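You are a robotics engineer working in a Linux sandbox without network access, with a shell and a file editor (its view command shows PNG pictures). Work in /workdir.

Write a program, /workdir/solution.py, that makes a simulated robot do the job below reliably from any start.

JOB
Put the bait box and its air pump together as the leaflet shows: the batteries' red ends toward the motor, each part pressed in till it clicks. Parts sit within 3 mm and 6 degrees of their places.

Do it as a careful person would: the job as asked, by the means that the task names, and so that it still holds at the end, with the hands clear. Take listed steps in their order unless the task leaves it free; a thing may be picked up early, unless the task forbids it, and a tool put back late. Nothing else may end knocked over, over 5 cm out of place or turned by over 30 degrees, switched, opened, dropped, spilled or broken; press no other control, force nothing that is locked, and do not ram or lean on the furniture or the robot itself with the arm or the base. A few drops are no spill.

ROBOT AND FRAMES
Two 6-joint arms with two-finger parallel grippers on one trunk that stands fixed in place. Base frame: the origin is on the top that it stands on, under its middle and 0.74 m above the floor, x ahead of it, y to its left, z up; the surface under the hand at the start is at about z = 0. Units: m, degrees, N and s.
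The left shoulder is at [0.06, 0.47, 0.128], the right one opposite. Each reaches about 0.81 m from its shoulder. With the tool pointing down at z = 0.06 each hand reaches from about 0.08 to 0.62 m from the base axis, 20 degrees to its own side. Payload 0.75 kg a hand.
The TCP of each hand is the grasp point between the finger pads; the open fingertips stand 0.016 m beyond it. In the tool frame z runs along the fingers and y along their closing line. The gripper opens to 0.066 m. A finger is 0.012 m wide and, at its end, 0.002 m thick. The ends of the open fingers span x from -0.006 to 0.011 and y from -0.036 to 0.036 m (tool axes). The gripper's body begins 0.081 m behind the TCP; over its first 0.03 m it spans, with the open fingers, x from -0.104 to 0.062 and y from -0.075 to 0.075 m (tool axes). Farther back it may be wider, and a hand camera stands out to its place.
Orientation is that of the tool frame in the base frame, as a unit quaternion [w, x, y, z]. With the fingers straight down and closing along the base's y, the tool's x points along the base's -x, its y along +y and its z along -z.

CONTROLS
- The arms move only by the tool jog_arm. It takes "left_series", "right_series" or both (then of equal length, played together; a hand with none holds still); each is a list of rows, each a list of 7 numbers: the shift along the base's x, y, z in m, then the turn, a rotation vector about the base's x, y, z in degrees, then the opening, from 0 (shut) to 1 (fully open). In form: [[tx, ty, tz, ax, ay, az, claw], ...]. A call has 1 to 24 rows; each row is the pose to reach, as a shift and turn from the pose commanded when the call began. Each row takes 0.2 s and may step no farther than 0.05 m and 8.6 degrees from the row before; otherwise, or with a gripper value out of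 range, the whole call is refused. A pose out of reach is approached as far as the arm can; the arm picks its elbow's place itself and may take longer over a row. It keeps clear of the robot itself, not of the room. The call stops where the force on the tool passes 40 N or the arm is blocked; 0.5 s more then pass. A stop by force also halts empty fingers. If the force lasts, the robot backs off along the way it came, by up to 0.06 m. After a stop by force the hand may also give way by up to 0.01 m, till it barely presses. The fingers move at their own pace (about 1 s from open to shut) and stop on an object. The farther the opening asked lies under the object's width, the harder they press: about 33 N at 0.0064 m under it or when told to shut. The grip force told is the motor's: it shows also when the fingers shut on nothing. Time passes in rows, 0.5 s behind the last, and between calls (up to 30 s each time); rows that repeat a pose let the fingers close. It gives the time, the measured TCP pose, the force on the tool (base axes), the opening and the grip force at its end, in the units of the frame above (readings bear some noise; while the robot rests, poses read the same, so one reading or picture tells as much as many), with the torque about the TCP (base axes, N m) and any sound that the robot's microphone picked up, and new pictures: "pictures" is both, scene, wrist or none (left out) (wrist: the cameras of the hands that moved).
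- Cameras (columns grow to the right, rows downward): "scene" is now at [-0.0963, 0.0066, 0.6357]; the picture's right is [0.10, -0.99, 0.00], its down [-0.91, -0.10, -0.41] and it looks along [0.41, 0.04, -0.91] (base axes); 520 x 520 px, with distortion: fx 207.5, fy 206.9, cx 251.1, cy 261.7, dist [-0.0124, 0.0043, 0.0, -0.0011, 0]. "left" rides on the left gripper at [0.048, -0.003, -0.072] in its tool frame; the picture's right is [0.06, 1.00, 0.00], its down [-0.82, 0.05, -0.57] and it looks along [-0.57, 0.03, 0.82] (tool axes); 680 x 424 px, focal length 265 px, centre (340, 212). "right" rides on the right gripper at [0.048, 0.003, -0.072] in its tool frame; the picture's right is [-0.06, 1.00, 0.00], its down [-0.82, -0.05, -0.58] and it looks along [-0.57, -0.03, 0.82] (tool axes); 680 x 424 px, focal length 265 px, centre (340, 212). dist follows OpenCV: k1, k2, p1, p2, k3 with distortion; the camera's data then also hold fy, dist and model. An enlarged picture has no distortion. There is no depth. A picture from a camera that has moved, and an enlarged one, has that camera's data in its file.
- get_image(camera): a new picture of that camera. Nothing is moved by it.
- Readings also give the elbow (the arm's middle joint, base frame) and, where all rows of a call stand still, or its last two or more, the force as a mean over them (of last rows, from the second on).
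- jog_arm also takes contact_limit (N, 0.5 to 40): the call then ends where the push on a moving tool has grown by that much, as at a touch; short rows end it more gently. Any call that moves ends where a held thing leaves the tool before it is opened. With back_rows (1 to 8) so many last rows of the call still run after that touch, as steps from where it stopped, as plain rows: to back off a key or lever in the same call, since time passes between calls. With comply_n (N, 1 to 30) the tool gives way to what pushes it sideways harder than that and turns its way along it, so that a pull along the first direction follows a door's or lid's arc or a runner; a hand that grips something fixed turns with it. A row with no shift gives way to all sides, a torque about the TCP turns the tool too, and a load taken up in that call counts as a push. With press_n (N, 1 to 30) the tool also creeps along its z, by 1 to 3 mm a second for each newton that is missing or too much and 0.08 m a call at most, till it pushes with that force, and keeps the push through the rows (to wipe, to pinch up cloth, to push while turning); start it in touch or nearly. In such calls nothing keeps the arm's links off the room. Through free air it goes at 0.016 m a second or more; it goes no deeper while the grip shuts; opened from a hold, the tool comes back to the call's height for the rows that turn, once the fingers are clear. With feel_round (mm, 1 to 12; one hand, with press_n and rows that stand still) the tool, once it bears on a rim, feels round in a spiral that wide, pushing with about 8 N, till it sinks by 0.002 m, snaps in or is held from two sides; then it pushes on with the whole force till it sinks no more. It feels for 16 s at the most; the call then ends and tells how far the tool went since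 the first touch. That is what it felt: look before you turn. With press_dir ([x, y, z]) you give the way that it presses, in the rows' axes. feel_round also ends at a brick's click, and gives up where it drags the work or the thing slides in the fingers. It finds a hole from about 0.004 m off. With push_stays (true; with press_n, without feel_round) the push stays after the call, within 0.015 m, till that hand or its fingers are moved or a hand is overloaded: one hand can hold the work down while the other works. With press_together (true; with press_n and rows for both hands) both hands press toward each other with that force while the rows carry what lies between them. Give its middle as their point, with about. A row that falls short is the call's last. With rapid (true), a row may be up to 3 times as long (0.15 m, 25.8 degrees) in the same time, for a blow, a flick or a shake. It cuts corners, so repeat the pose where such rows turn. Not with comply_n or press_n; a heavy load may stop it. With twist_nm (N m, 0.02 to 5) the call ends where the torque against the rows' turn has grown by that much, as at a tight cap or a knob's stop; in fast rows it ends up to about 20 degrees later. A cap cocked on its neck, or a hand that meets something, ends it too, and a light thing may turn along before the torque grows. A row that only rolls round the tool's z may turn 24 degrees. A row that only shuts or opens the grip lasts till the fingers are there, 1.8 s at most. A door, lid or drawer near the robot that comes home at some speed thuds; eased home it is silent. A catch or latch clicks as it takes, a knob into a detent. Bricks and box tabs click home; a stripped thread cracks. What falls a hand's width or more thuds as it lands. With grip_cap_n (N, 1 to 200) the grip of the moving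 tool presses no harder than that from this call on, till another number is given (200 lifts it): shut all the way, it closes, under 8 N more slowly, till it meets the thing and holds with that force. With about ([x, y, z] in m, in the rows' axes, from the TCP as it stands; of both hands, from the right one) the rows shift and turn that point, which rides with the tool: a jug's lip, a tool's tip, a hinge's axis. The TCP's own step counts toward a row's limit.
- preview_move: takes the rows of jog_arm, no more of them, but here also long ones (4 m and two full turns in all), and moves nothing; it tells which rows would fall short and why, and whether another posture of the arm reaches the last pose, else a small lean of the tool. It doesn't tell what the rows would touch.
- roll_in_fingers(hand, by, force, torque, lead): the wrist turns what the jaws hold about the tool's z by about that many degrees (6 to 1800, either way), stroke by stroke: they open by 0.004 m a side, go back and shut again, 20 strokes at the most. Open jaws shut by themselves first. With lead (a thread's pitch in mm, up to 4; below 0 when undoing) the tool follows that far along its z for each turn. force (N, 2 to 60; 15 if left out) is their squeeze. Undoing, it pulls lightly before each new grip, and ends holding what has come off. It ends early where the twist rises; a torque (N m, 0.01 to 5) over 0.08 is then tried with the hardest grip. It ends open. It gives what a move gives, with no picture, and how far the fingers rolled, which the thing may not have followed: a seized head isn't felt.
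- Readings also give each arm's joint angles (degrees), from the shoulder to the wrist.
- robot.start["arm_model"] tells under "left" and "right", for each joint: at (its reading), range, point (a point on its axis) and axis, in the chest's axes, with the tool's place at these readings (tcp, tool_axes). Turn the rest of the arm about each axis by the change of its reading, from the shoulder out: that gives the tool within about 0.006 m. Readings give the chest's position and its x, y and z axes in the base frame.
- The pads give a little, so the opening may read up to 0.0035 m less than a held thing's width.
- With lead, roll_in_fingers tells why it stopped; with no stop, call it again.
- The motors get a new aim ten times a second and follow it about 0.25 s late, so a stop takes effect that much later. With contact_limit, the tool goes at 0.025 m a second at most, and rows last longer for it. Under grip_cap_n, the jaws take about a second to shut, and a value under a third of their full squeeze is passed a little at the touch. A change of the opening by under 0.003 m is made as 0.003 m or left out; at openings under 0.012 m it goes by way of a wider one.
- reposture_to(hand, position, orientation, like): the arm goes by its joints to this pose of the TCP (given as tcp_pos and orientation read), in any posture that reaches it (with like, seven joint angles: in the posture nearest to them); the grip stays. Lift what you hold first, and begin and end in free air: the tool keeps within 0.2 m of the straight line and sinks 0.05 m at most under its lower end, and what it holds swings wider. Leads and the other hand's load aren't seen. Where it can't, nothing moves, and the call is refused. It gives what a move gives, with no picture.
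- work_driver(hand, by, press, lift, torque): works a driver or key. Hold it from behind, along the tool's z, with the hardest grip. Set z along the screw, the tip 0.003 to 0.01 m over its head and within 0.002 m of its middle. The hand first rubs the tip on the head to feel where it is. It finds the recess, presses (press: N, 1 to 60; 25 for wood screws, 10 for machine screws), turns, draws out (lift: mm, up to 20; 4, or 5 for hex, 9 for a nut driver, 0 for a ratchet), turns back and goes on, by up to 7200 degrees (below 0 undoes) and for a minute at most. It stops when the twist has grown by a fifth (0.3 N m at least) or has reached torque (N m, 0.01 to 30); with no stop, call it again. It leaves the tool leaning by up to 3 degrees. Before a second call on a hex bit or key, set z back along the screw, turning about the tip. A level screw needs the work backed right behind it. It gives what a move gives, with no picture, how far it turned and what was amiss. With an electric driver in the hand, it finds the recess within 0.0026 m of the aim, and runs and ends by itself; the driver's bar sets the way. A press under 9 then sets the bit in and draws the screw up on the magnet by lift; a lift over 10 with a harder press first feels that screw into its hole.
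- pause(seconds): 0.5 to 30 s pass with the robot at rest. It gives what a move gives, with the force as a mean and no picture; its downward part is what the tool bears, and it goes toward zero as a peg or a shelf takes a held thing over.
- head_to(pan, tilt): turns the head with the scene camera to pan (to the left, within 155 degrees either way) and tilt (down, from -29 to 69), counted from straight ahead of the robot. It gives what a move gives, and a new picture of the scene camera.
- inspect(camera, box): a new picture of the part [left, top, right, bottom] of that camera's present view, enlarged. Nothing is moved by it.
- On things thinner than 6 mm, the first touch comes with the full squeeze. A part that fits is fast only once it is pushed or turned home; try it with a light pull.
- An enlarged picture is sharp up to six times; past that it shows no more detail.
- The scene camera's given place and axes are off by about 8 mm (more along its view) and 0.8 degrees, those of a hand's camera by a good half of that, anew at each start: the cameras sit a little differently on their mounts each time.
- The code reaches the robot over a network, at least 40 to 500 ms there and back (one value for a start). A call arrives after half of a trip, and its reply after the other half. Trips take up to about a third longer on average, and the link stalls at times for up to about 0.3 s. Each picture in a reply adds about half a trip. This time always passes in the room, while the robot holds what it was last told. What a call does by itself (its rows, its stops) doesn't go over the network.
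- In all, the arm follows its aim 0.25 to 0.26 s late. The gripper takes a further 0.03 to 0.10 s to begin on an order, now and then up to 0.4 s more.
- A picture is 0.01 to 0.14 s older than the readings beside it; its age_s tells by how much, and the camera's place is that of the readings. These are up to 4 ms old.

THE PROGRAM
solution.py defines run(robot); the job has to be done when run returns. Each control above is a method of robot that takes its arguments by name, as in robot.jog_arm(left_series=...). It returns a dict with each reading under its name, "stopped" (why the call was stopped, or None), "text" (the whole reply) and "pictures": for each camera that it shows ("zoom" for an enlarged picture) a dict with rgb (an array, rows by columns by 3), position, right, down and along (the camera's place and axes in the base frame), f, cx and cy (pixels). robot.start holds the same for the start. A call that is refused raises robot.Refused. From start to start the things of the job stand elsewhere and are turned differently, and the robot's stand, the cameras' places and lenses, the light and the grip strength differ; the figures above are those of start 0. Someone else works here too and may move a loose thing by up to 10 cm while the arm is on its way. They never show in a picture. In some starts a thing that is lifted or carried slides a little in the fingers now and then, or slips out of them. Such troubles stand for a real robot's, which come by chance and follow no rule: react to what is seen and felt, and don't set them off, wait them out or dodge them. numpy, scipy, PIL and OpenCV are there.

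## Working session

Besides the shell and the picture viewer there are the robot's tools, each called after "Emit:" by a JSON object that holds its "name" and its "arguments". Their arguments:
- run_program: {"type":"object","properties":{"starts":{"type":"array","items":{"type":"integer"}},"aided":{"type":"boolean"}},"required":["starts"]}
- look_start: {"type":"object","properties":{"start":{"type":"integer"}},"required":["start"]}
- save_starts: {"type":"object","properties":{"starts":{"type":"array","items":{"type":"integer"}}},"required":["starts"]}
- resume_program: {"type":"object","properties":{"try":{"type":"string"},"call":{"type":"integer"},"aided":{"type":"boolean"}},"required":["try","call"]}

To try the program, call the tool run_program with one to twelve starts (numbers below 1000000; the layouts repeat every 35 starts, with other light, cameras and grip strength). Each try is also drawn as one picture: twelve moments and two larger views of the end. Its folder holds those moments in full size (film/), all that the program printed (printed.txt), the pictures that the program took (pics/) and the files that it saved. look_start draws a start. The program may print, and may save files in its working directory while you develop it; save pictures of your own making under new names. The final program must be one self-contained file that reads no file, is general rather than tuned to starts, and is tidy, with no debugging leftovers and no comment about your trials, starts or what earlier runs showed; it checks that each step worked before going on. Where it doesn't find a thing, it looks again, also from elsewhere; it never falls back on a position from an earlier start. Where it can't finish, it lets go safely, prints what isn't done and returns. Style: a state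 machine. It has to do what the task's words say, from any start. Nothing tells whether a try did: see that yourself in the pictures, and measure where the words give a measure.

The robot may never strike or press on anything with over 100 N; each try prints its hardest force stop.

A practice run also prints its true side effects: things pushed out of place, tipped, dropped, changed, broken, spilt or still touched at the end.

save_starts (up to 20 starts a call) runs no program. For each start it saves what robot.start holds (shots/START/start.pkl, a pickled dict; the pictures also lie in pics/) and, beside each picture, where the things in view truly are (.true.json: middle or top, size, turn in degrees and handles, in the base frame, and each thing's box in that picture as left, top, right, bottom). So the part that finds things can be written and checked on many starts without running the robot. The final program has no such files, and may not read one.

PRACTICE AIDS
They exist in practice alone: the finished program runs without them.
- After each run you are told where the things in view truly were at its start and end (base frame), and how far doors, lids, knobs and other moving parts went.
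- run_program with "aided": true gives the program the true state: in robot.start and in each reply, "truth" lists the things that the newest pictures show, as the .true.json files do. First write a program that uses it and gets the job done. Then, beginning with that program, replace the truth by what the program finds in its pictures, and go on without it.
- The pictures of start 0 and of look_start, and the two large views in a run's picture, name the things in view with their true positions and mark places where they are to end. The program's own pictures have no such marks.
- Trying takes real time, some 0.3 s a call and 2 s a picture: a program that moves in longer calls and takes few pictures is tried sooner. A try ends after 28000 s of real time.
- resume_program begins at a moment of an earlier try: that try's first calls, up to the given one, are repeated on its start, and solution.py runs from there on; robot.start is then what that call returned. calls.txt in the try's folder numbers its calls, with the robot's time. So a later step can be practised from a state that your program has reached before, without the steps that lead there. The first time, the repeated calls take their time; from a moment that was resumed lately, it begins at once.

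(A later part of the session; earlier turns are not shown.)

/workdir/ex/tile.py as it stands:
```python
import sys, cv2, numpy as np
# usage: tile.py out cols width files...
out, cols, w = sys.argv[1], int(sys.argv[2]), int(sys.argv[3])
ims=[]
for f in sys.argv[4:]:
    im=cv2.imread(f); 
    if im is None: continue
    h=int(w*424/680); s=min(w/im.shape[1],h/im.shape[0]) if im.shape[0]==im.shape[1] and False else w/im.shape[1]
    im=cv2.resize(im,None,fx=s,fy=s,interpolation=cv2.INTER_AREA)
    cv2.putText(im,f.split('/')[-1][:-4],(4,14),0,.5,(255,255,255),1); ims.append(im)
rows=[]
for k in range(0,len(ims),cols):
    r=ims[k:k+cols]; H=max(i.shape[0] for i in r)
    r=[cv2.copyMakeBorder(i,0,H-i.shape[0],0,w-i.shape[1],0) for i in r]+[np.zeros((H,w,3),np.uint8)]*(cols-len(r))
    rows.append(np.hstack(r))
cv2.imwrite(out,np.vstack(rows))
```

Emit:
{"name": "run_program", "arguments": {"starts": [35,37,39,41,42,44,46,48], "aided": true}}

```text
start 35: the program ran to its end; ended at 470 s after 396 calls; force stops 0; side effects: none; picture: runs/020_start35/film.png
truly, at the start (base frame, m): bait box middle [0.191, 0.009, 0.043], turned -178.0 degrees; bait box lid middle [0.264, 0.24, 0.019], turned -22.0 degrees; air pump middle [0.132, -0.223, 0.02], turned 55.0 degrees; battery middle [0.365, 0.028, 0.013], turned 72.0 degrees; battery middle [0.313, -0.292, 0.013], turned 130.0 degrees; battery cover middle [0.503, 0.295, 0.017], turned -48.0 degrees; air pipe middle [0.464, -0.286, 0.077], turned -91.0 degrees; hatch plug middle [0.448, -0.051, 0.015], turned 121.0 degrees; parts stand middle [0.43, -0.235, 0.025], turned -91.0 degrees
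truly, at the end (base frame, m): bait box middle [0.191, 0.01, 0.043], turned -178.0 degrees; bait box lid middle [0.191, 0.01, 0.097], turned 2.0 degrees; air pump middle [0.19, 0.048, 0.12], turned 2.0 degrees; battery cover middle [0.168, 0.047, 0.119], turned -178.0 degrees; air pipe middle [0.496, -0.298, 0.012], turned 77.0 degrees; hatch plug middle [0.448, -0.051, 0.015], turned 121.0 degrees; parts stand middle [0.43, -0.236, 0.025], turned -91.0 degrees
Not clicked in: pipe, plug. Last trouble: no hand can bring the pipe to its place.
| lid(l4) | pump(r25) set_down | pump(l17) press | battery(l2) !dropped on purpose! recover search | battery(r1) | battery(l7) | cover(l1) | pipe(r6) !dropped on purpose! recover search finish calls 396

start 37: the program ran to its end; ended at 552 s after 420 calls; force stops 0; side effects: none; picture: runs/020_start37/film.png
truly, at the start (base frame, m): bait box middle [0.255, 0.043, 0.043], turned -123.0 degrees; bait box lid middle [0.276, 0.313, 0.019], turned 39.0 degrees; air pump middle [0.189, -0.204, 0.02], turned -88.0 degrees; battery middle [0.462, -0.261, 0.013], turned -22.0 degrees; battery middle [0.42, -0.035, 0.013], turned 109.0 degrees; battery cover middle [0.479, 0.332, 0.017], turned 2.0 degrees; air pipe middle [0.361, -0.23, 0.077], turned -92.0 degrees; hatch plug middle [0.467, 0.22, 0.015], turned -70.0 degrees; parts stand middle [0.328, -0.178, 0.025], turned -92.0 degrees; bait box leaflet middle [0.645, 0.032, 0.133], turned -88.0 degrees
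truly, at the end (base frame, m): bait box middle [0.255, 0.041, 0.043], turned -123.0 degrees; bait box lid middle [0.255, 0.041, 0.097], turned -123.0 degrees; air pump middle [0.287, 0.02, 0.12], turned -123.0 degrees; battery cover middle [0.299, 0.038, 0.119], turned 56.0 degrees; air pipe middle [0.35, -0.178, 0.016], turned -143.0 degrees; hatch plug middle [0.467, 0.22, 0.015], turned -70.0 degrees; parts stand middle [0.328, -0.179, 0.025], turned -92.0 degrees
Not clicked in: pipe, plug. Last trouble: no hand can bring the pipe to its place.
| lid(l0) | pump(r18) press | battery(r7) !the right arm would fall short! recover | battery(l3) !dropped on purpose! recover search | battery(l3) | battery(r2) set_down | battery(r3) | cover(l2) | pipe(r5) !dropped on purpose! recover search finish calls 420

start 39: the program ran to its end; ended at 582 s after 510 calls; force stops 0; side effects: none; picture: runs/020_start39/film.png
truly, at the start (base frame, m): bait box middle [0.32, 0.063, 0.043], turned 24.0 degrees; bait box lid middle [0.245, 0.298, 0.019], turned -97.0 degrees; air pump middle [0.218, -0.19, 0.02], turned -35.0 degrees; battery middle [0.227, -0.341, 0.013], turned 131.0 degrees; battery middle [0.372, -0.098, 0.013], turned -106.0 degrees; battery cover middle [0.464, 0.266, 0.017], turned -169.0 degrees; air pipe middle [0.436, -0.302, 0.077], turned -93.0 degrees; hatch plug middle [0.598, 0.268, 0.015], turned -170.0 degrees; parts stand middle [0.403, -0.251, 0.025], turned -93.0 degrees; bait box leaflet middle [0.579, -0.015, 0.133], turned -90.0 degrees
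truly, at the end (base frame, m): bait box middle [0.193, 0.021, 0.043], turned 75.0 degrees; bait box lid middle [0.193, 0.021, 0.097], turned -105.0 degrees; air pump middle [0.23, 0.011, 0.12], turned -105.0 degrees; battery cover middle [0.236, 0.032, 0.119], turned -105.0 degrees; air pipe middle [0.409, -0.244, 0.012], turned -34.0 degrees; hatch plug middle [0.598, 0.268, 0.015], turned -170.0 degrees; parts stand middle [0.405, -0.251, 0.025], turned -91.0 degrees
Not clicked in: pipe, plug. Last trouble: no hand can bring the pipe to its place.
| box(l1) refit- set_down refit- | lid(l0) | pump(r25) set_down | pump(r18) press | battery(r3) refit- refit- !the battery has moved! recover search | battery(r3) !dropped on purpose! recover search | battery(r3) | battery(r3) | cover(l0) | pipe(r1) !dropped on purpose! recover search finish calls 510

start 41: the program ran to its end; ended at 830 s after 715 calls; force stops 0; side effects: none; picture: runs/020_start41/film.png
truly, at the start (base frame, m): bait box middle [0.337, 0.016, 0.043], turned 85.0 degrees; bait box lid middle [0.221, 0.273, 0.019], turned 147.0 degrees; air pump middle [0.239, -0.216, 0.02], turned -170.0 degrees; battery middle [0.152, -0.109, 0.013], turned -89.0 degrees; battery middle [0.499, 0.144, 0.013], turned -4.0 degrees; battery cover middle [0.442, 0.437, 0.017], turned 144.0 degrees; air pipe middle [0.466, -0.261, 0.077], turned -69.0 degrees; hatch plug middle [0.419, 0.248, 0.015], turned 85.0 degrees; parts stand middle [0.414, -0.227, 0.025], turned -69.0 degrees; bait box leaflet middle [0.649, 0.04, 0.133], turned -90.0 degrees
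truly, at the end (base frame, m): bait box middle [0.332, 0.021, 0.043], turned 86.0 degrees; bait box lid middle [0.332, 0.021, 0.097], turned -94.0 degrees; air pump middle [0.37, 0.018, 0.12], turned -94.0 degrees; battery cover middle [0.372, 0.04, 0.119], turned -94.0 degrees; air pipe middle [0.206, -0.196, 0.008], turned 0.0 degrees; hatch plug middle [0.419, 0.248, 0.015], turned 85.0 degrees; parts stand middle [0.414, -0.226, 0.025], turned -69.0 degrees
Not clicked in: pipe, plug. Last trouble: no hand can bring the pipe to its place.
| lid(l2) !the left arm stopped in row 5 (left hand): the held thing left the too! recover search | lid(l2) | pump(r22) set_down | pump(r2) press | battery(l5) !dropped on purpose! recover search | battery(l4) | battery(l1) set_down | battery(l5) | cover(l5) refit- | pipe(r7) !dropped on purpose! recover search | pipe(r23) !there is no place to lay the pipe down! recover !there is no place to lay the pipe down! recover !there is no place to lay the pipe down! recover !there is no place to lay the pipe down! recover !there is no place to lay the pipe down! recover set_down | pipe(r23) !there is no place to lay the pipe down! recover !there is no place to lay the pipe down! recover !there is no place to lay the pipe down! recover !there is no place to lay the pipe down! recover !there is no place to lay the pipe down! recover set_down | pipe(r23) set_down | pipe(r21) set_down finish calls 715

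start 42: the program ran to its end; ended at 633 s after 540 calls; force stops 0; side effects: none; picture: runs/020_start42/film.png
truly, at the start (base frame, m): bait box middle [0.293, -0.008, 0.043], turned -88.0 degrees; bait box lid middle [0.278, 0.303, 0.019], turned 94.0 degrees; air pump middle [0.172, -0.208, 0.02], turned 23.0 degrees; battery middle [0.164, -0.015, 0.013], turned -55.0 degrees; battery middle [0.466, 0.051, 0.013], turned 44.0 degrees; battery cover middle [0.459, 0.198, 0.017], turned -175.0 degrees; air pipe middle [0.407, -0.238, 0.077], turned -62.0 degrees; hatch plug middle [0.492, -0.029, 0.015], turned 76.0 degrees; parts stand middle [0.353, -0.211, 0.025], turned -62.0 degrees; bait box leaflet middle [0.65, 0.039, 0.133], turned -92.0 degrees
truly, at the end (base frame, m): bait box middle [0.292, -0.009, 0.043], turned -88.0 degrees; bait box lid middle [0.292, -0.009, 0.097], turned -88.0 degrees; air pump middle [0.33, -0.007, 0.12], turned -88.0 degrees; battery cover middle [0.329, 0.015, 0.119], turned 92.0 degrees; air pipe middle [0.138, -0.242, 0.008], turned -60.0 degrees; hatch plug middle [0.492, -0.029, 0.015], turned 76.0 degrees; parts stand middle [0.354, -0.211, 0.025], turned -61.0 degrees
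Not clicked in: pipe, plug. Last trouble: no hand can bring the pipe to its place.
| lid(l2) | pump(r19) set_down | pump(r2) press | battery(l9) !dropped on purpose! recover search | battery(l18) set_down refit+ | battery(l5) | battery(r20) set_down | battery(r2) | cover(l5) catch19 | pipe(r3) !dropped on purpose! recover search | pipe(r53) set_down finish calls 540

start 44: the program ran to its end; ended at 476 s after 446 calls; force stops 0; side effects: none; picture: runs/020_start44/film.png
truly, at the start (base frame, m): bait box middle [0.214, 0.046, 0.043], turned 163.0 degrees; bait box lid middle [0.569, 0.378, 0.019], turned 8.0 degrees; air pump middle [0.219, -0.122, 0.02], turned -163.0 degrees; battery middle [0.285, -0.405, 0.013], turned 4.0 degrees; battery middle [0.455, -0.084, 0.013], turned -52.0 degrees; battery cover middle [0.43, 0.052, 0.017], turned 77.0 degrees; air pipe middle [0.415, -0.288, 0.077], turned -108.0 degrees; hatch plug middle [0.324, 0.187, 0.015], turned 175.0 degrees; parts stand middle [0.396, -0.229, 0.025], turned -108.0 degrees; bait box leaflet middle [0.649, 0.04, 0.133], turned -90.0 degrees
truly, at the end (base frame, m): bait box middle [0.214, 0.043, 0.043], turned 163.0 degrees; bait box lid middle [0.214, 0.043, 0.097], turned 163.0 degrees; air pump middle [0.203, 0.007, 0.12], turned 163.0 degrees; battery cover middle [0.224, 0.001, 0.119], turned 163.0 degrees; air pipe middle [0.46, -0.233, 0.014], turned 25.0 degrees; hatch plug middle [0.324, 0.187, 0.015], turned 175.0 degrees; parts stand middle [0.397, -0.229, 0.025], turned -107.0 degrees
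Not clicked in: pipe, plug. Last trouble: no hand can bring the pipe to its place.
| lid(l1) | pump(r24) set_down | pump(r18) press | battery(r0) !dropped on purpose! recover search | battery(r0) | battery(r0) | cover(l2) | pipe(r4) !dropped on purpose! recover search finish calls 446

start 46: the program ran to its end; ended at 833 s after 745 calls; force stops 0; side effects: none; picture: runs/020_start46/film.png
truly, at the start (base frame, m): bait box middle [0.203, 0.109, 0.043], turned -18.0 degrees; bait box lid middle [0.477, 0.459, 0.019], turned 153.0 degrees; air pump middle [0.174, -0.336, 0.02], turned 141.0 degrees; battery middle [0.134, -0.063, 0.013], turned -78.0 degrees; battery middle [0.315, -0.082, 0.013], turned -157.0 degrees; battery cover middle [0.421, 0.174, 0.017], turned 41.0 degrees; air pipe middle [0.393, -0.296, 0.077], turned -112.0 degrees; hatch plug middle [0.357, 0.286, 0.015], turned -122.0 degrees; parts stand middle [0.379, -0.236, 0.025], turned -112.0 degrees
truly, at the end (base frame, m): bait box middle [0.202, 0.112, 0.043], turned -18.0 degrees; bait box lid middle [0.202, 0.112, 0.097], turned -18.0 degrees; air pump middle [0.213, 0.148, 0.12], turned -18.0 degrees; battery cover middle [0.192, 0.154, 0.119], turned -18.0 degrees; air pipe middle [0.132, -0.116, 0.008], turned -60.0 degrees; hatch plug middle [0.357, 0.286, 0.015], turned -122.0 degrees; parts stand middle [0.379, -0.237, 0.025], turned -112.0 degrees
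Not clicked in: pipe, plug. Last trouble: no hand can bring the pipe to its place.
| lid(l0) | pump(r18) set_down | pump(l14) | battery(l0) !dropped on purpose! recover search | battery(l2) | battery(r0) set_down | battery(l0) | cover(l1) catch18 | pipe(r11) refit- !dropped on purpose! recover search | pipe(r28) set_down | pipe(r28) set_down | pipe(r28) set_down | pipe(r28) !there is no place to lay the pipe down! recover !there is no place to lay the pipe down! recover !there is no place to lay the pipe down! recover !there is no place to lay the pipe down! recover !there is no place to lay the pipe down! recover set_down | pipe(r28) set_down | pipe(r28) set_down | pipe(r28) set_down | pipe(r28) set_down | pipe(r28) set_down | pipe(r28) set_down | pipe(r28) set_down finish calls 745

start 48: the program ran to its end; ended at 1252 s after 1065 calls; force stops 0; side effects: none; picture: runs/020_start48/film.png
truly, at the start (base frame, m): bait box middle [0.193, 0.001, 0.043], turned 0.0 degrees; bait box lid middle [0.254, 0.228, 0.019], turned 74.0 degrees; air pump middle [0.152, -0.161, 0.02], turned -21.0 degrees; battery middle [0.257, -0.288, 0.013], turned -48.0 degrees; battery middle [0.338, 0.029, 0.013], turned 175.0 degrees; battery cover middle [0.445, -0.017, 0.017], turned 141.0 degrees; air pipe middle [0.455, -0.206, 0.077], turned -79.0 degrees; hatch plug middle [0.425, 0.12, 0.015], turned 111.0 degrees; parts stand middle [0.411, -0.163, 0.025], turned -79.0 degrees; bait box leaflet middle [0.649, 0.04, 0.133], turned -90.0 degrees
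truly, at the end (base frame, m): bait box middle [0.191, 0.005, 0.043], turned 2.0 degrees; bait box lid middle [0.191, 0.005, 0.097], turned -178.0 degrees; air pump middle [0.192, -0.033, 0.12], turned -178.0 degrees; battery cover middle [0.214, -0.033, 0.119], turned -178.0 degrees; air pipe middle [0.129, -0.007, 0.093], turned -177.0 degrees; hatch plug middle [0.425, 0.12, 0.015], turned 111.0 degrees; parts stand middle [0.413, -0.163, 0.025], turned -78.0 degrees
Not clicked in: pipe, plug. Last trouble: the pipe did not click in.
| lid(l1) | pump(r25) set_down | pump(r17) press | battery(r1) !dropped on purpose! recover search | battery(r1) | battery(r0) | cover(l7) catch19 | pipe(r0) !dropped on purpose! recover search | pipe(r22) set_down | pipe(l49) set_down | pipe(l52) set_down | pipe(l52) set_down | pipe(l53) !there is no place to lay the pipe down! recover !there is no place to lay the pipe down! recover !there is no place to lay the pipe down! recover !there is no place to lay the pipe down! recover !there is no place to lay the pipe down! recover set_down | pipe(l53) !there is no place to lay the pipe down! recover !there is no place to lay the pipe down! recover !there is no place to lay the pipe down! recover !there is no place to lay the pipe down! recover !there is no place to lay the pipe down! recover set_down | pipe(l53) !there is no place to lay the pipe down! recover !there is no place to lay the pipe down! recover !there is no place to lay the pipe down! recover !there is no place to lay the pipe down! recover !there is no place to lay the pipe down! recover set_down | pipe(l53) set_down | pipe(l40) !the left arm stopped in row 9 (left hand): the held thing left the too! recover search | pipe(l53) !there is no place to lay the pipe down! recover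 !there is no place to lay the pipe down! recover !there is no place to lay the pipe down! recover !there is no place to lay the pipe down! recover !there is no place to lay the pipe down! recover set_down | pipe(l53) !there is no place to lay the pipe down! recover !there is no place to lay the pipe down! recover !there is no place to lay the pipe down! recover !there is no place to lay the pipe down! recover !there is no place to lay the pipe down! recover set_down | pipe(l40) set_down | pipe(l53) !there is no place to lay the pipe down! recover !there is no place to lay the pipe down! recover !there is no place to lay the pipe down! recover !there is no place to lay the pipe down! recover !there is no place to lay the pipe down! recover set_down | pipe(l53) !there is no place to lay the pipe down! recover !there is no place to lay the pipe down! recover !there is no place to lay the pipe down! recover !there is no place to lay the pipe down! recover !there is no place to lay the pipe down! recover set_down | pipe(l43) refit- refit- refit- refit- refit- press press finish calls 1065
```

```bash
cd /workdir; for s in 35 37 39 44 41 42 46 48; do echo "--- $s"; awk '/FORCED DROP/{c++} c>=2' runs/020_start$s/log.txt | grep -v '^    push\|settle' | cut -c1-200 | sed 's/TRUTH.*air pipe/TRUTH pipe/' | head -$([ $s = 41 -o $s = 42 -o $s = 46 -o $s = 48 ] && echo 34 || echo 12); done
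```

```text
--- 35
  FORCED DROP at [ 421 -227   96]/[   4   12 -107]
  call 388 t457 {} stopped: None {'heard': 'thud'} F [-6.8, -4.4, -3.3] w 0.0331
  TROUBLE dropped on purpose
== RECOVER pipe right call 389 t 458 
== SEARCH pipe right call 391 t 461 
  locate pipe False 1.9s
  look 94 right: 
  TRUTH bait box [191  10  43] y-178 t0; bait box lid [191  10  97] y2 t0; air pump [190  48 120] y2 t0; battery [195  48 115] y2 t3; battery [140  46 115] y2 t39; battery cover [168  47 119] y-178 t0
== CHOOSE pipe right call 393 t 461 
  look 95 scene: AGAIN; pipe 0.87/236 d0.3,0.5 x0; AGAIN; pipe 0.89/296 d7.7,0.2 x3; box 1.00/243 d2.0,0.0 x0; lid 0.99/834 d0.9,0.1 x0; pump 0.99/203 d2.5,0.1 x0; cove 0.98/376 d0.4,0.2 x1
== FINISH pipe right call 394 t 461 
Not clicked in: pipe, plug. Last trouble: no hand can bring the pipe to its place.
--- 37
  FORCED DROP at [ 297 -157  112]/[   0   -2 -102]
  call 414 t542 {} stopped: None {'heard': 'thud'} F [6.4, 4.7, -1.0] w 0.0328
  TROUBLE dropped on purpose
== RECOVER pipe right call 415 t 543 
== SEARCH pipe right call 417 t 546 
  locate pipe False 1.0s
  look 93 right: 
  TRUTH bait box [255  41  43] y-123 t0; bait box lid [255  41  97] y-123 t0; air pump [287  20 120] y-123 t0; battery [284  15 115] y-123 t11; battery [314  61 116] y-123 t3; battery cover [299  38 1
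== CHOOSE pipe right call 419 t 546 
== FINISH pipe right call 419 t 546 
Not clicked in: pipe, plug. Last trouble: no hand can bring the pipe to its place.
| lid(l0) | pump(r18) press | battery(r7) !the right arm would fall short! recover | battery(l3) !dropped on purpose! recover search | battery(l3) | battery(r2) set_down | battery(r3) | cover(l2) | pi
--- 39
  FORCED DROP at [ 364 -230  106]/[ -3   2 -95]
  call 457 t511 {} stopped: None {'heard': 'thud'} F [-1.8, -0.4, -5.9] w 0.0328
  TROUBLE dropped on purpose
== RECOVER pipe right call 458 t 512 
== SEARCH pipe right call 460 t 514 
  locate pipe False 1.9s
  look 110 right: 
  look 111 scene: box 0.85/164 d2.0,0.0 x0; lid 1.00/644 d0.7,0.0 x0; pump 1.00/380 d0.6,0.0 x0; cove 1.00/324 d1.2,0.3 x0; plug 0.90/224 d0.6,0.0 x0
  look 112 scene: box 1.00/88 d1.5,0.0 x0; lid 1.00/224 d0.1,0.0 x0; cove 1.00/80 d0.2,0.0 x0; plug 0.89/220 d0.4,0.0 x0
  look 113 scene: NO-box 0.47/36 d1.3,0.0 x0; lid 1.00/168 d0.0,0.0 x0; pump 1.00/144 d0.1,0.0 x0
  locate pipe False 0.7s
  look 114 scene: 
--- 44
  FORCED DROP at [ 358 -217  127]/[  -2   -6 -121]
  call 439 t465 {} stopped: None {'heard': 'thud, thud'} F [1.7, 1.0, -3.2] w 0.0326
  TROUBLE dropped on purpose
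== RECOVER pipe right call 440 t 466 
== SEARCH pipe right call 442 t 469 
  locate pipe False 0.3s
  look 92 right: 
  TRUTH bait box [214  43  43] y163 t0; bait box lid [214  43  97] y163 t0; air pump [203   7 120] y163 t0; battery [198   9 115] y163 t16; battery [250  -8 115] y163 t8; battery cover [224   1 119] y
== CHOOSE pipe right call 444 t 469 
== FINISH pipe right call 444 t 469 
Not clicked in: pipe, plug. Last trouble: no hand can bring the pipe to its place.
| lid(l1) | pump(r24) set_down | pump(r18) press | battery(r0) !dropped on purpose! recover search | battery(r0) | battery(r0) | cover(l2) | pipe(r4) !dropped on purpose! recover search finish calls 4
--- 41
  FORCED DROP at [ 396 -202  117]/[ -5   3 -76]
  call 480 t556 {} stopped: None {'heard': 'thud'} F [1.6, 2.2, 1.6] w 0.0329
  TROUBLE dropped on purpose
== RECOVER pipe right call 481 t 558 
== SEARCH pipe right call 483 t 561 
  locate pipe False 1.3s
  look 101 right: 
  look 102 scene: box 0.64/128 d0.4,0.0 x0; lid 0.98/612 d2.8,0.0 x0; pump 0.95/336 d2.1,0.1 x1; cove 0.98/328 d1.9,0.6 x0; plug 1.00/236 d0.6,0.0 x0
  look 103 scene: box 1.00/88 d1.3,0.0 x0; lid 0.95/168 d0.4,0.0 x0; cove 1.00/64 d0.1,0.1 x0; plug 0.98/232 d0.5,0.0 x0
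  look 104 scene: box 0.65/52 d2.6,0.0 x0; lid 1.00/176 d0.3,0.0 x0; pump 0.93/112 d0.1,0.0 x0
  locate pipe False 0.5s
  look 105 scene: 
  locate pipe False 0.1s
  look 106 scene: 
  locate pipe False 0.6s
  look 107 scene: 
  look 108 left: box 0.94/200 d1.0,0.1 x0; lid 1.00/232 d1.6,0.1 x1; pump 0.67/148 d0.3,0.1 x0; cove 1.00/384 d1.5,1.0 x1; plug 0.94/196 d0.3,0.0 x0
  locate pipe False 0.6s
  look 109 left: 
  look 110 left: box 0.61/172 d0.1,0.1 x0; lid 0.81/468 d1.9,0.2 x3; pump 0.63/96 d0.1,0.0 x0; cove 0.98/176 d0.8,0.7 x1; plug 1.00/48 d0.1,0.0 x0
  locate pipe False 1.9s
  look 111 left: 
  look 112 left: box 0.72/156 d0.8,0.1 x0; lid 0.81/256 d1.2,0.1 x0; pump 1.00/56 d0.5,0.0 x0; cove 0.99/320 d0.9,0.3 x1; plug 0.95/168 d0.8,0.0 x0
  locate pipe False 1.7s
  look 113 left: 
  look 114 left: NO-box 0.58/72 d1.3,0.1 x0; lid 0.97/236 d2.6,0.3 x3; NO-pump 0.46/68 d0.2,0.1 x0; cove 0.68/260 d0.5,0.3 x0; NO-plug 0.20/36 d1.4,0.1 x3
  locate pipe False 1.8s
  look 115 left: 
  look 116 left: box 0.71/220 d1.0,0.1 x0; lid 1.00/460 d2.4,0.1 x3; pump 1.00/44 d0.4,0.1 x1; cove 1.00/144 d0.7,0.1 x0; plug 1.00/116 d1.0,0.0 x1
  locate pipe False 1.5s
  look 117 left: 
  look 118 left: box 0.81/120 d1.3,0.2 x1; lid 0.85/420 d1.1,0.1 x2; pump 0.69/192 d0.8,0.1 x0; cove 0.99/296 d0.5,0.1 x1; plug 0.96/216 d0.7,0.2 x1
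  locate pipe False 4.4s
  look 119 left: 
--- 42
  FORCED DROP at [ 331 -186  127]/[ -3   1 -73]
  call 486 t559 {} stopped: None {'heard': 'thud'} F [-7.6, -6.9, -6.7] w 0.0329
  TROUBLE dropped on purpose
== RECOVER pipe right call 487 t 560 
== SEARCH pipe right call 489 t 562 
  locate pipe False 0.9s
  look 104 right: 
  look 105 scene: box 0.92/176 d0.8,0.0 x0; lid 0.98/692 d0.9,0.0 x0; pump 0.94/268 d1.6,0.0 x0; cove 0.93/356 d3.8,0.1 x1; plug 0.98/204 d0.6,0.0 x0
  look 106 scene: lid 0.96/100 d0.3,0.0 x0
  look 107 scene: box 0.96/92 d1.7,0.0 x0; lid 0.99/276 d0.4,0.0 x0; pump 0.97/136 d0.5,0.0 x0
  locate pipe False 1.0s
  look 108 scene: 
  locate pipe False 0.1s
  look 109 scene: 
  locate pipe False 1.1s
  look 110 scene: 
  look 111 left: box 1.00/176 d1.0,0.1 x0; lid 1.00/192 d0.6,0.1 x0; pump 0.85/164 d0.7,0.1 x1; cove 1.00/384 d0.6,0.8 x1; plug 0.92/228 d0.5,0.1 x0
  locate pipe False 0.7s
  look 112 left: 
  look 113 left: box 0.92/236 d1.4,0.1 x0; lid 0.96/532 d1.2,0.2 x1; pump 0.97/136 d0.7,0.1 x0; cove 0.96/324 d1.3,0.4 x2
  locate pipe False 0.1s
  look 114 left: 
  look 115 left: box 0.68/104 d2.0,0.2 x1; lid 0.99/264 d1.3,0.1 x4; pump 0.92/48 d0.6,0.0 x0; cove 1.00/184 d0.7,0.6 x1
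  locate pipe False 0.1s
  look 116 left: 
  look 117 left: box 0.94/180 d1.6,0.2 x1; lid 0.97/404 d1.7,0.2 x2; pump 0.92/180 d1.0,0.1 x1; cove 0.99/380 d0.3,0.4 x2; plug 0.86/192 d0.9,0.1 x1
  locate pipe False 1.2s
  look 118 left: 
  TRUTH bait box [292  -9  43] y-88 t0; bait box lid [292  -9  97] y-88 t0; air pump [330  -7 120] y-88 t0; battery [330 -13 115] y-88 t13; battery [328  42 115] y-88 t68; battery cover [329  15 119] 
== CHOOSE pipe right call 507 t 585 
== TAKE pipe right call 507 t 585 
  hold 53 from [ 355 -204   19]/[ 16  94 -16] to [ 210 -289    8]/[-91  52  91] table
  look 119 right: AGAIN; pipe 0.91/344 d3.2,0.2 x0; AGAIN; pipe 0.94/452 d2.4,0.4 x0; plug 0.89/192 d1.3,0.1 x1; pipe 0.92/421 d3.8,1.2 x12; box 1.00/44 d1.9,0.3 x3
  look 120 right: plug 1.00/112 d0.5,0.1 x0; pipe 0.93/403 d1.0,0.3 x1
--- 46
  FORCED DROP at [ 358 -228  102]/[ -5   4 -98]
  call 401 t474 {} stopped: None {'heard': 'thud'} F [-4.3, -5.7, -2.5] w 0.033
  TROUBLE dropped on purpose
== RECOVER pipe right call 402 t 475 
== SEARCH pipe right call 404 t 478 
  locate pipe False 1.5s
  look 95 right: 
  look 96 scene: box 0.99/292 d1.6,0.0 x0; lid 0.99/688 d0.5,0.0 x0; pump 0.98/160 d0.1,0.0 x0; cove 0.96/368 d0.3,0.0 x0; plug 1.00/192 d0.7,0.0 x0
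  look 97 scene: box 1.00/184 d1.6,0.0 x0; lid 1.00/336 d0.7,0.0 x0; pump 0.98/160 d0.1,0.0 x0; cove 0.99/380 d0.2,0.1 x0; plug 1.00/228 d0.8,0.0 x0
  look 98 scene: 
  locate pipe False 0.8s
  look 99 scene: 
  locate pipe False 0.1s
  look 100 scene: 
  locate pipe False 1.3s
  look 101 scene: 
  look 102 left: box 1.00/192 d1.5,0.2 x0; lid 0.99/408 d1.4,0.1 x3; pump 0.98/176 d0.3,0.1 x0; cove 0.83/172 d0.4,0.1 x0; plug 1.00/176 d0.6,0.1 x1
  locate pipe False 0.7s
  look 103 left: 
  look 104 left: box 0.91/156 d0.8,0.1 x0; lid 0.99/560 d1.1,0.2 x2; pump 0.99/304 d0.5,0.1 x1; cove 0.84/288 d0.4,0.4 x1
  locate pipe False 0.3s
  look 105 left: 
  TRUTH bait box [202 112  43] y-18 t0; bait box lid [202 112  97] y-18 t0; air pump [213 148 120] y-18 t0; battery [219 146 116] y-17 t6; battery [166 163 115] y-17 t24; battery cover [192 154 119] y
== CHOOSE pipe right call 416 t 493 
== TAKE pipe right call 416 t 493 
  hold 28 from [ 358 -221   27]/[-121  -28 -106] to [130 -41   8]/[ 91 -52  91] table
  look 106 right: AGAIN; pipe 1.00/120 d11.1,3.7 x0; AGAIN; pipe 0.94/468 d1.0,0.4 x0; pipe 0.94/468 d5.1,1.3 x10
  look 107 right: pipe 0.93/468 d1.1,0.6 x2
  look 108 right: pipe 0.89/310 d1.1,1.2 x0
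== CARRY pipe right call 432 t 516 
== SET_DOWN pipe right call 436 t 528 
  look 109 right: pipe 0.91/316 d0.3,0.1 x0
  look 110 right: pipe 0.93/479 d3.0,1.5 x0
  TRUTH bait box [202 112  43] y-18 t0; bait box lid [202 112  97] y-18 t0; air pump [213 148 120] y-18 t0; battery [219 146 116] y-17 t6; battery [166 163 115] y-17 t24; battery cover [192 154 119] y
--- 48
  FORCED DROP at [ 372 -159  136]/[  1  -1 -94]
  call 409 t492 {} stopped: None {'heard': 'thud, thud'} F [12.2, 10.1, 6.0] w 0.0328
  TROUBLE dropped on purpose
== RECOVER pipe right call 410 t 494 
== SEARCH pipe right call 412 t 496 
  locate pipe False 0.7s
  look 97 right: 
  TRUTH bait box [191   4  43] y2 t0; bait box lid [191   4  97] y-178 t0; air pump [192 -34 120] y-178 t0; battery [187 -34 115] y-178 t2; battery [242 -33 115] y-178 t1; battery cover [214 -33 119] 
== CHOOSE pipe right call 414 t 496 
== TAKE pipe right call 414 t 496 
  hold 22 from [ 378 -143   20]/[-117  -29 -107] to [420   0 140]/[-127  127    0] table
  look 98 right: AGAIN; pipe 0.90/144 d13.5,4.2 x0; AGAIN; pipe 0.94/400 d2.9,1.8 x4; plug 0.81/52 d2.0,0.2 x2; pipe 0.92/465 d3.3,0.3 x4
  look 99 right: NO-box 0.14/12 d0.2,0.0 x0; pipe 0.91/446 d1.9,0.3 x3
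  look 100 right: NO-box 0.10/12 d0.9,0.1 x0; plug 0.81/120 d1.5,0.2 x1; AGAIN; pipe 0.84/287 d0.6,0.5 x0
== CARRY pipe right call 425 t 512 
== SET_DOWN pipe right call 428 t 520 
  look 101 right: box 1.00/60 d1.0,0.1 x0; lid 1.00/136 d0.5,0.1 x0; plug 0.82/124 d0.6,0.0 x0; pipe 0.92/292 d0.2,0.3 x0
  look 102 right: box 0.64/100 d1.0,0.1 x0; lid 0.87/52 d0.3,0.1 x0; plug 0.98/184 d0.6,0.1 x0; pipe 0.89/407 d1.8,1.9 x0
  TRUTH bait box [191   4  43] y2 t0; bait box lid [191   4  97] y-178 t0; air pump [192 -34 120] y-178 t0; battery [187 -34 115] y-178 t2; battery [242 -33 115] y-178 t1; battery cover [214 -33 119] 
== CHOOSE pipe right call 444 t 536 
== TAKE pipe left call 444 t 536 
  hold 49 from [420  -1 140]/[-128  125    2] to [230 261   8]/[-47  81  47] table
  look 103 left: box 0.94/136 d1.7,0.3 x1; lid 1.00/92 d0.6,0.3 x1; plug 1.00/173 d0.5,0.0 x0; pipe 0.96/350 d2.4,2.0 x6
  look 104 left: box 0.92/144 d0.8,0.1 x0; plug 1.00/120 d0.8,0.1 x1; pipe 0.94/318 d0.5,0.1 x1
  look 105 left: box 0.93/100 d0.7,0.1 x0; lid 1.00/152 d0.6,0.1 x1; pump 0.86/48 d1.7,0.2 x10; plug 1.00/48 d0.3,0.0 x0; pipe 0.93/162 d1.0,0.3 x0
== CARRY pipe left call 460 t 562 
== SET_DOWN pipe left call 463 t 570 
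  look 106 left: pipe 0.84/77 d4.2,1.9 x1
  look 107 left: pipe 0.93/377 d5.2,1.2 x4
  TRUTH bait box [191   4  43] y2 t0; bait box lid [191   4  97] y-178 t0; air pump [192 -34 120] y-178 t0; battery [187 -34 115] y-178 t2; battery [242 -33 115] y-178 t1; battery cover [214 -33 119] 
== CHOOSE pipe left call 477 t 584 
== TAKE pipe left call 477 t 584 
  hold 52 from [232 263   8]/[-47  82  46] to [190 165   8]/[ 0 90  0] table
  look 108 left: plug 0.78/56 d1.7,0.2 x1; pipe 0.89/412 d2.7,0.9 x4
```

```bash
cd /workdir && for s in 35 37 39 44; do ls runs/020_start$s/o*.jpg | tail -1; done; for s in 41 42 46 48; do echo "--- $s"; awk '/FORCED DROP/{c++} c>=2' runs/020_start$s/log.txt | grep -A400 "== TAKE" | grep 'hold\|refit\|TROUBLE\|pipe [01]\.\|misfit' | cut -c1-150 | uniq | head -34; done; python3 ex/tile.py v/a.png 4 480 runs/020_start35/o094.jpg runs/020_start35/o095.jpg runs/020_start37/o093.jpg runs/020_start44/o092.jpg runs/020_start39/o110.jpg runs/020_start39/o113.jpg runs/020_start41/o101.jpg runs/020_start41/o104.jpg runs/020_start42/o104.jpg runs/020_start42/o107.jpg runs/020_start46/o095.jpg runs/020_start46/o098.jpg
```

```text
runs/020_start35/o095.jpg
runs/020_start37/o093.jpg
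runs/020_start39/o138.jpg
runs/020_start44/o092.jpg
--- 41
  hold 23 from [ 403 -201   21]/[-102  -51  -92] to [ 310 -399    8]/[-47 -81 -47] table
  look 125 right: box 1.00/112 d1.4,0.2 x1; pipe 0.92/343 d1.7,0.3 x6
  look 126 right: box 1.00/84 d0.6,0.0 x0; pipe 0.91/265 d0.4,0.3 x1
  look 127 right: NO-box 0.54/60 d0.3,0.1 x0; lid 0.63/104 d2.1,1.0 x16; pump 0.88/146 d0.9,0.3 x5; cove 0.94/60 d0.8,0.1 x3; plug 0.79/108 d1.2,0.2 x
  TROUBLE there is no place to lay the pipe down
  look 128 right: box 1.00/208 d2.0,0.5 x5; pipe 0.94/339 d2.4,1.9 x1
  hold 23 from [ 403 -200   27]/[-105  -52  -90] to [ 310 -399    8]/[-47 -81 -47] table
  look 129 right: box 1.00/156 d1.0,0.1 x2; pipe 0.95/350 d0.3,0.4 x1
  look 130 right: box 0.95/80 d0.6,0.0 x0; pipe 0.94/275 d0.4,0.2 x0
  look 131 right: box 0.63/68 d0.2,0.1 x0; lid 1.00/144 d0.3,0.0 x0; pump 0.93/144 d0.5,0.1 x0; cove 1.00/48 d0.2,0.0 x0; plug 0.86/48 d0.6,0.1 x0; pi
  TROUBLE there is no place to lay the pipe down
  look 132 right: box 1.00/208 d0.4,0.1 x0; pipe 0.95/343 d1.4,1.1 x0
  hold 23 from [ 401 -198   27]/[-105  -52  -90] to [ 310 -399    8]/[-47 -81 -47] table
  look 133 right: box 0.97/148 d0.9,0.1 x1; pipe 0.95/346 d0.7,0.3 x1
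  look 134 right: box 0.96/88 d0.7,0.0 x0; pipe 0.91/260 d0.8,0.4 x1
  look 135 right: box 0.62/64 d0.6,0.1 x0; lid 0.97/140 d0.7,0.1 x0; pump 0.93/146 d0.3,0.0 x0; cove 1.00/52 d0.2,0.0 x0; plug 1.00/60 d0.7,0.1 x0; pi
  look 136 right: box 0.94/236 d0.9,0.1 x0; lid 1.00/160 d1.0,0.1 x2; pump 0.90/108 d1.1,0.2 x7; pipe 1.00/98 d1.7,1.1 x0
  look 137 right: box 0.95/76 d4.8,0.4 x8; lid 0.69/116 d3.3,0.4 x10; pipe 0.93/352 d3.6,2.1 x2
  hold 21 from [ 311 -399   10]/[-47 -83 -46] to [ 140 -165    8]/[127   0 127] table
  look 138 right: box 0.75/72 d3.0,0.3 x4; pipe 0.97/354 d2.0,0.5 x7
  look 139 right: pipe 0.91/242 d0.9,0.4 x3
  look 140 right: pipe 1.00/133 d2.8,1.1 x0
  look 141 right: box 0.83/80 d0.4,0.0 x0; lid 0.89/64 d0.3,0.1 x0; pipe 0.99/130 d1.0,0.5 x0
  look 142 right: box 0.94/128 d0.7,0.1 x0; lid 0.94/64 d0.4,0.1 x0; pipe 0.94/329 d2.1,2.2 x2
| lid(l2) !the left arm stopped in row 5 (left hand): the held thing left the too! recover search | lid(l2) | pump(r22) set_down | pump(r2) press | ba
--- 42
  hold 53 from [ 355 -204   19]/[ 16  94 -16] to [ 210 -289    8]/[-91  52  91] table
  look 119 right: AGAIN; pipe 0.91/344 d3.2,0.2 x0; AGAIN; pipe 0.94/452 d2.4,0.4 x0; plug 0.89/192 d1.3,0.1 x1; pipe 0.92/421 d3.8,1.2 x12; box 1.00/
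  look 120 right: plug 1.00/112 d0.5,0.1 x0; pipe 0.93/403 d1.0,0.3 x1
  look 121 right: box 0.79/44 d2.5,0.2 x5; pipe 0.97/314 d2.0,1.3 x0
  look 122 right: pipe 0.95/305 d0.5,0.4 x0
  look 123 right: pipe 0.95/471 d1.5,1.9 x1
| lid(l2) | pump(r19) set_down | pump(r2) press | battery(l9) !dropped on purpose! recover search | battery(l18) set_down refit+ | battery(l5) | batte
--- 46
  hold 28 from [ 358 -221   27]/[-121  -28 -106] to [130 -41   8]/[ 91 -52  91] table
  look 106 right: AGAIN; pipe 1.00/120 d11.1,3.7 x0; AGAIN; pipe 0.94/468 d1.0,0.4 x0; pipe 0.94/468 d5.1,1.3 x10
  look 107 right: pipe 0.93/468 d1.1,0.6 x2
  look 108 right: pipe 0.89/310 d1.1,1.2 x0
  look 109 right: pipe 0.91/316 d0.3,0.1 x0
  look 110 right: pipe 0.93/479 d3.0,1.5 x0
  hold 28 from [129 -41   5]/[ 89 -52  92] to [130 -41   8]/[ 91 -52  91] table
  look 111 right: pipe 0.94/472 d0.3,0.8 x1
  look 112 right: pipe 0.92/452 d0.8,0.3 x0
  look 113 right: pipe 0.92/325 d2.4,2.2 x0
  look 114 right: pipe 0.93/328 d0.0,0.4 x0
  look 115 right: pipe 0.93/475 d3.1,2.0 x1
  hold 28 from [129 -40   4]/[ 89 -52  93] to [130 -41   8]/[ 91 -52  91] table
  look 116 right: pipe 0.94/469 d0.6,0.5 x0
  look 117 right: pipe 0.93/467 d0.8,0.4 x1
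  look 118 right: pipe 0.95/321 d2.8,2.6 x0
  look 119 right: pipe 0.95/321 d0.2,0.3 x0
  look 120 right: pipe 0.92/459 d3.5,1.6 x0
  hold 28 from [130 -39   4]/[ 90 -52  92] to [130 -41   8]/[ 91 -52  91] table
  look 121 right: pipe 0.94/468 d0.3,1.0 x0
  look 122 right: pipe 0.92/456 d1.0,0.3 x1
  look 123 right: pipe 0.94/305 d4.7,2.1 x0
  TROUBLE there is no place to lay the pipe down
  look 124 right: pipe 0.93/471 d5.9,2.5 x1
  hold 28 from [130 -36   4]/[ 89 -53  93] to [130 -41   8]/[ 91 -52  91] table
  look 125 right: pipe 0.92/459 d0.4,0.5 x0
  look 126 right: pipe 0.92/463 d0.7,0.2 x0
  look 127 right: pipe 0.94/306 d4.0,2.1 x0
  look 128 right: pipe 0.95/309 d0.0,0.1 x0
  look 129 right: pipe 0.90/452 d5.0,2.3 x1
  hold 28 from [127 -42   4]/[ 90 -52  94] to [130 -41   8]/[ 91 -52  91] table
  look 130 right: pipe 0.92/459 d0.4,0.8 x0
  look 131 right: pipe 0.91/448 d0.9,0.2 x1
  look 132 right: pipe 0.92/319 d2.5,2.6 x0
--- 48
  hold 22 from [ 378 -143   20]/[-117  -29 -107] to [420   0 140]/[-127  127    0] table
  look 98 right: AGAIN; pipe 0.90/144 d13.5,4.2 x0; AGAIN; pipe 0.94/400 d2.9,1.8 x4; plug 0.81/52 d2.0,0.2 x2; pipe 0.92/465 d3.3,0.3 x4
  look 99 right: NO-box 0.14/12 d0.2,0.0 x0; pipe 0.91/446 d1.9,0.3 x3
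  look 100 right: NO-box 0.10/12 d0.9,0.1 x0; plug 0.81/120 d1.5,0.2 x1; AGAIN; pipe 0.84/287 d0.6,0.5 x0
  look 101 right: box 1.00/60 d1.0,0.1 x0; lid 1.00/136 d0.5,0.1 x0; plug 0.82/124 d0.6,0.0 x0; pipe 0.92/292 d0.2,0.3 x0
  look 102 right: box 0.64/100 d1.0,0.1 x0; lid 0.87/52 d0.3,0.1 x0; plug 0.98/184 d0.6,0.1 x0; pipe 0.89/407 d1.8,1.9 x0
  hold 49 from [420  -1 140]/[-128  125    2] to [230 261   8]/[-47  81  47] table
  look 103 left: box 0.94/136 d1.7,0.3 x1; lid 1.00/92 d0.6,0.3 x1; plug 1.00/173 d0.5,0.0 x0; pipe 0.96/350 d2.4,2.0 x6
  look 104 left: box 0.92/144 d0.8,0.1 x0; plug 1.00/120 d0.8,0.1 x1; pipe 0.94/318 d0.5,0.1 x1
  look 105 left: box 0.93/100 d0.7,0.1 x0; lid 1.00/152 d0.6,0.1 x1; pump 0.86/48 d1.7,0.2 x10; plug 1.00/48 d0.3,0.0 x0; pipe 0.93/162 d1.0,0.3 x0
  look 106 left: pipe 0.84/77 d4.2,1.9 x1
  look 107 left: pipe 0.93/377 d5.2,1.2 x4
  hold 52 from [232 263   8]/[-47  82  46] to [190 165   8]/[ 0 90  0] table
  look 108 left: plug 0.78/56 d1.7,0.2 x1; pipe 0.89/412 d2.7,0.9 x4
  look 109 left: pipe 0.89/359 d1.1,0.5 x4
  look 110 left: pipe 0.83/202 d0.7,3.0 x1
  look 111 left: box 0.91/80 d0.7,0.1 x0; plug 0.95/79 d0.5,0.0 x0; pipe 0.75/191 d3.0,2.4 x3
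  look 112 left: box 0.96/216 d0.7,0.1 x0; lid 0.83/228 d0.7,0.1 x1; pump 0.82/108 d2.6,0.2 x10; cove 1.00/84 d1.0,0.4 x1; pipe 0.89/412 d7.2,2.6 x2
  hold 52 from [191 163   5]/[ 1 89  2] to [190 165   8]/[ 0 90  0] table
  look 113 left: box 1.00/220 d1.4,0.1 x1; lid 0.95/148 d0.5,0.1 x0; pipe 0.94/436 d0.8,0.3 x1
  look 114 left: box 1.00/156 d0.5,0.1 x0; pipe 0.91/374 d0.7,0.6 x2
  look 115 left: box 1.00/44 d0.5,0.1 x0; NO-lid 0.00/0 d0.0,0.0 x0; plug 1.00/45 d0.6,0.0 x0; pipe 0.77/198 d2.3,2.5 x0
  look 116 left: box 1.00/60 d0.7,0.1 x0; plug 1.00/96 d0.8,0.0 x2; pipe 0.80/198 d0.3,0.7 x0
  look 117 left: box 0.98/220 d0.7,0.1 x0; lid 0.80/188 d0.7,0.1 x0; pump 0.74/80 d1.0,0.1 x3; pipe 0.92/424 d3.0,0.9 x0
  hold 53 from [191 163   5]/[-1 89  0] to [190 165   8]/[ 0 90  0] table
  look 118 left: plug 1.00/57 d0.3,0.0 x0; pipe 0.91/460 d1.9,1.0 x4
  look 119 left: plug 0.95/58 d0.4,0.1 x0; pipe 0.86/437 d0.7,0.2 x1
  look 120 left: plug 1.00/56 d0.4,0.1 x0; pipe 0.89/305 d5.8,2.3 x0
  TROUBLE there is no place to lay the pipe down
  look 121 left: plug 1.00/63 d0.4,0.1 x0; pipe 0.93/473 d6.1,2.3 x1
  hold 53 from [192 163   4]/[-1 88  0] to [190 165   8]/[ 0 90  0] table
  look 122 left: plug 1.00/65 d0.9,0.1 x3; pipe 0.92/467 d0.8,0.4 x3
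  look 123 left: plug 0.95/55 d0.6,0.1 x0; pipe 0.89/444 d0.4,0.3 x0
  look 124 left: plug 1.00/57 d0.5,0.1 x0; pipe 0.88/299 d5.5,1.9 x0
```

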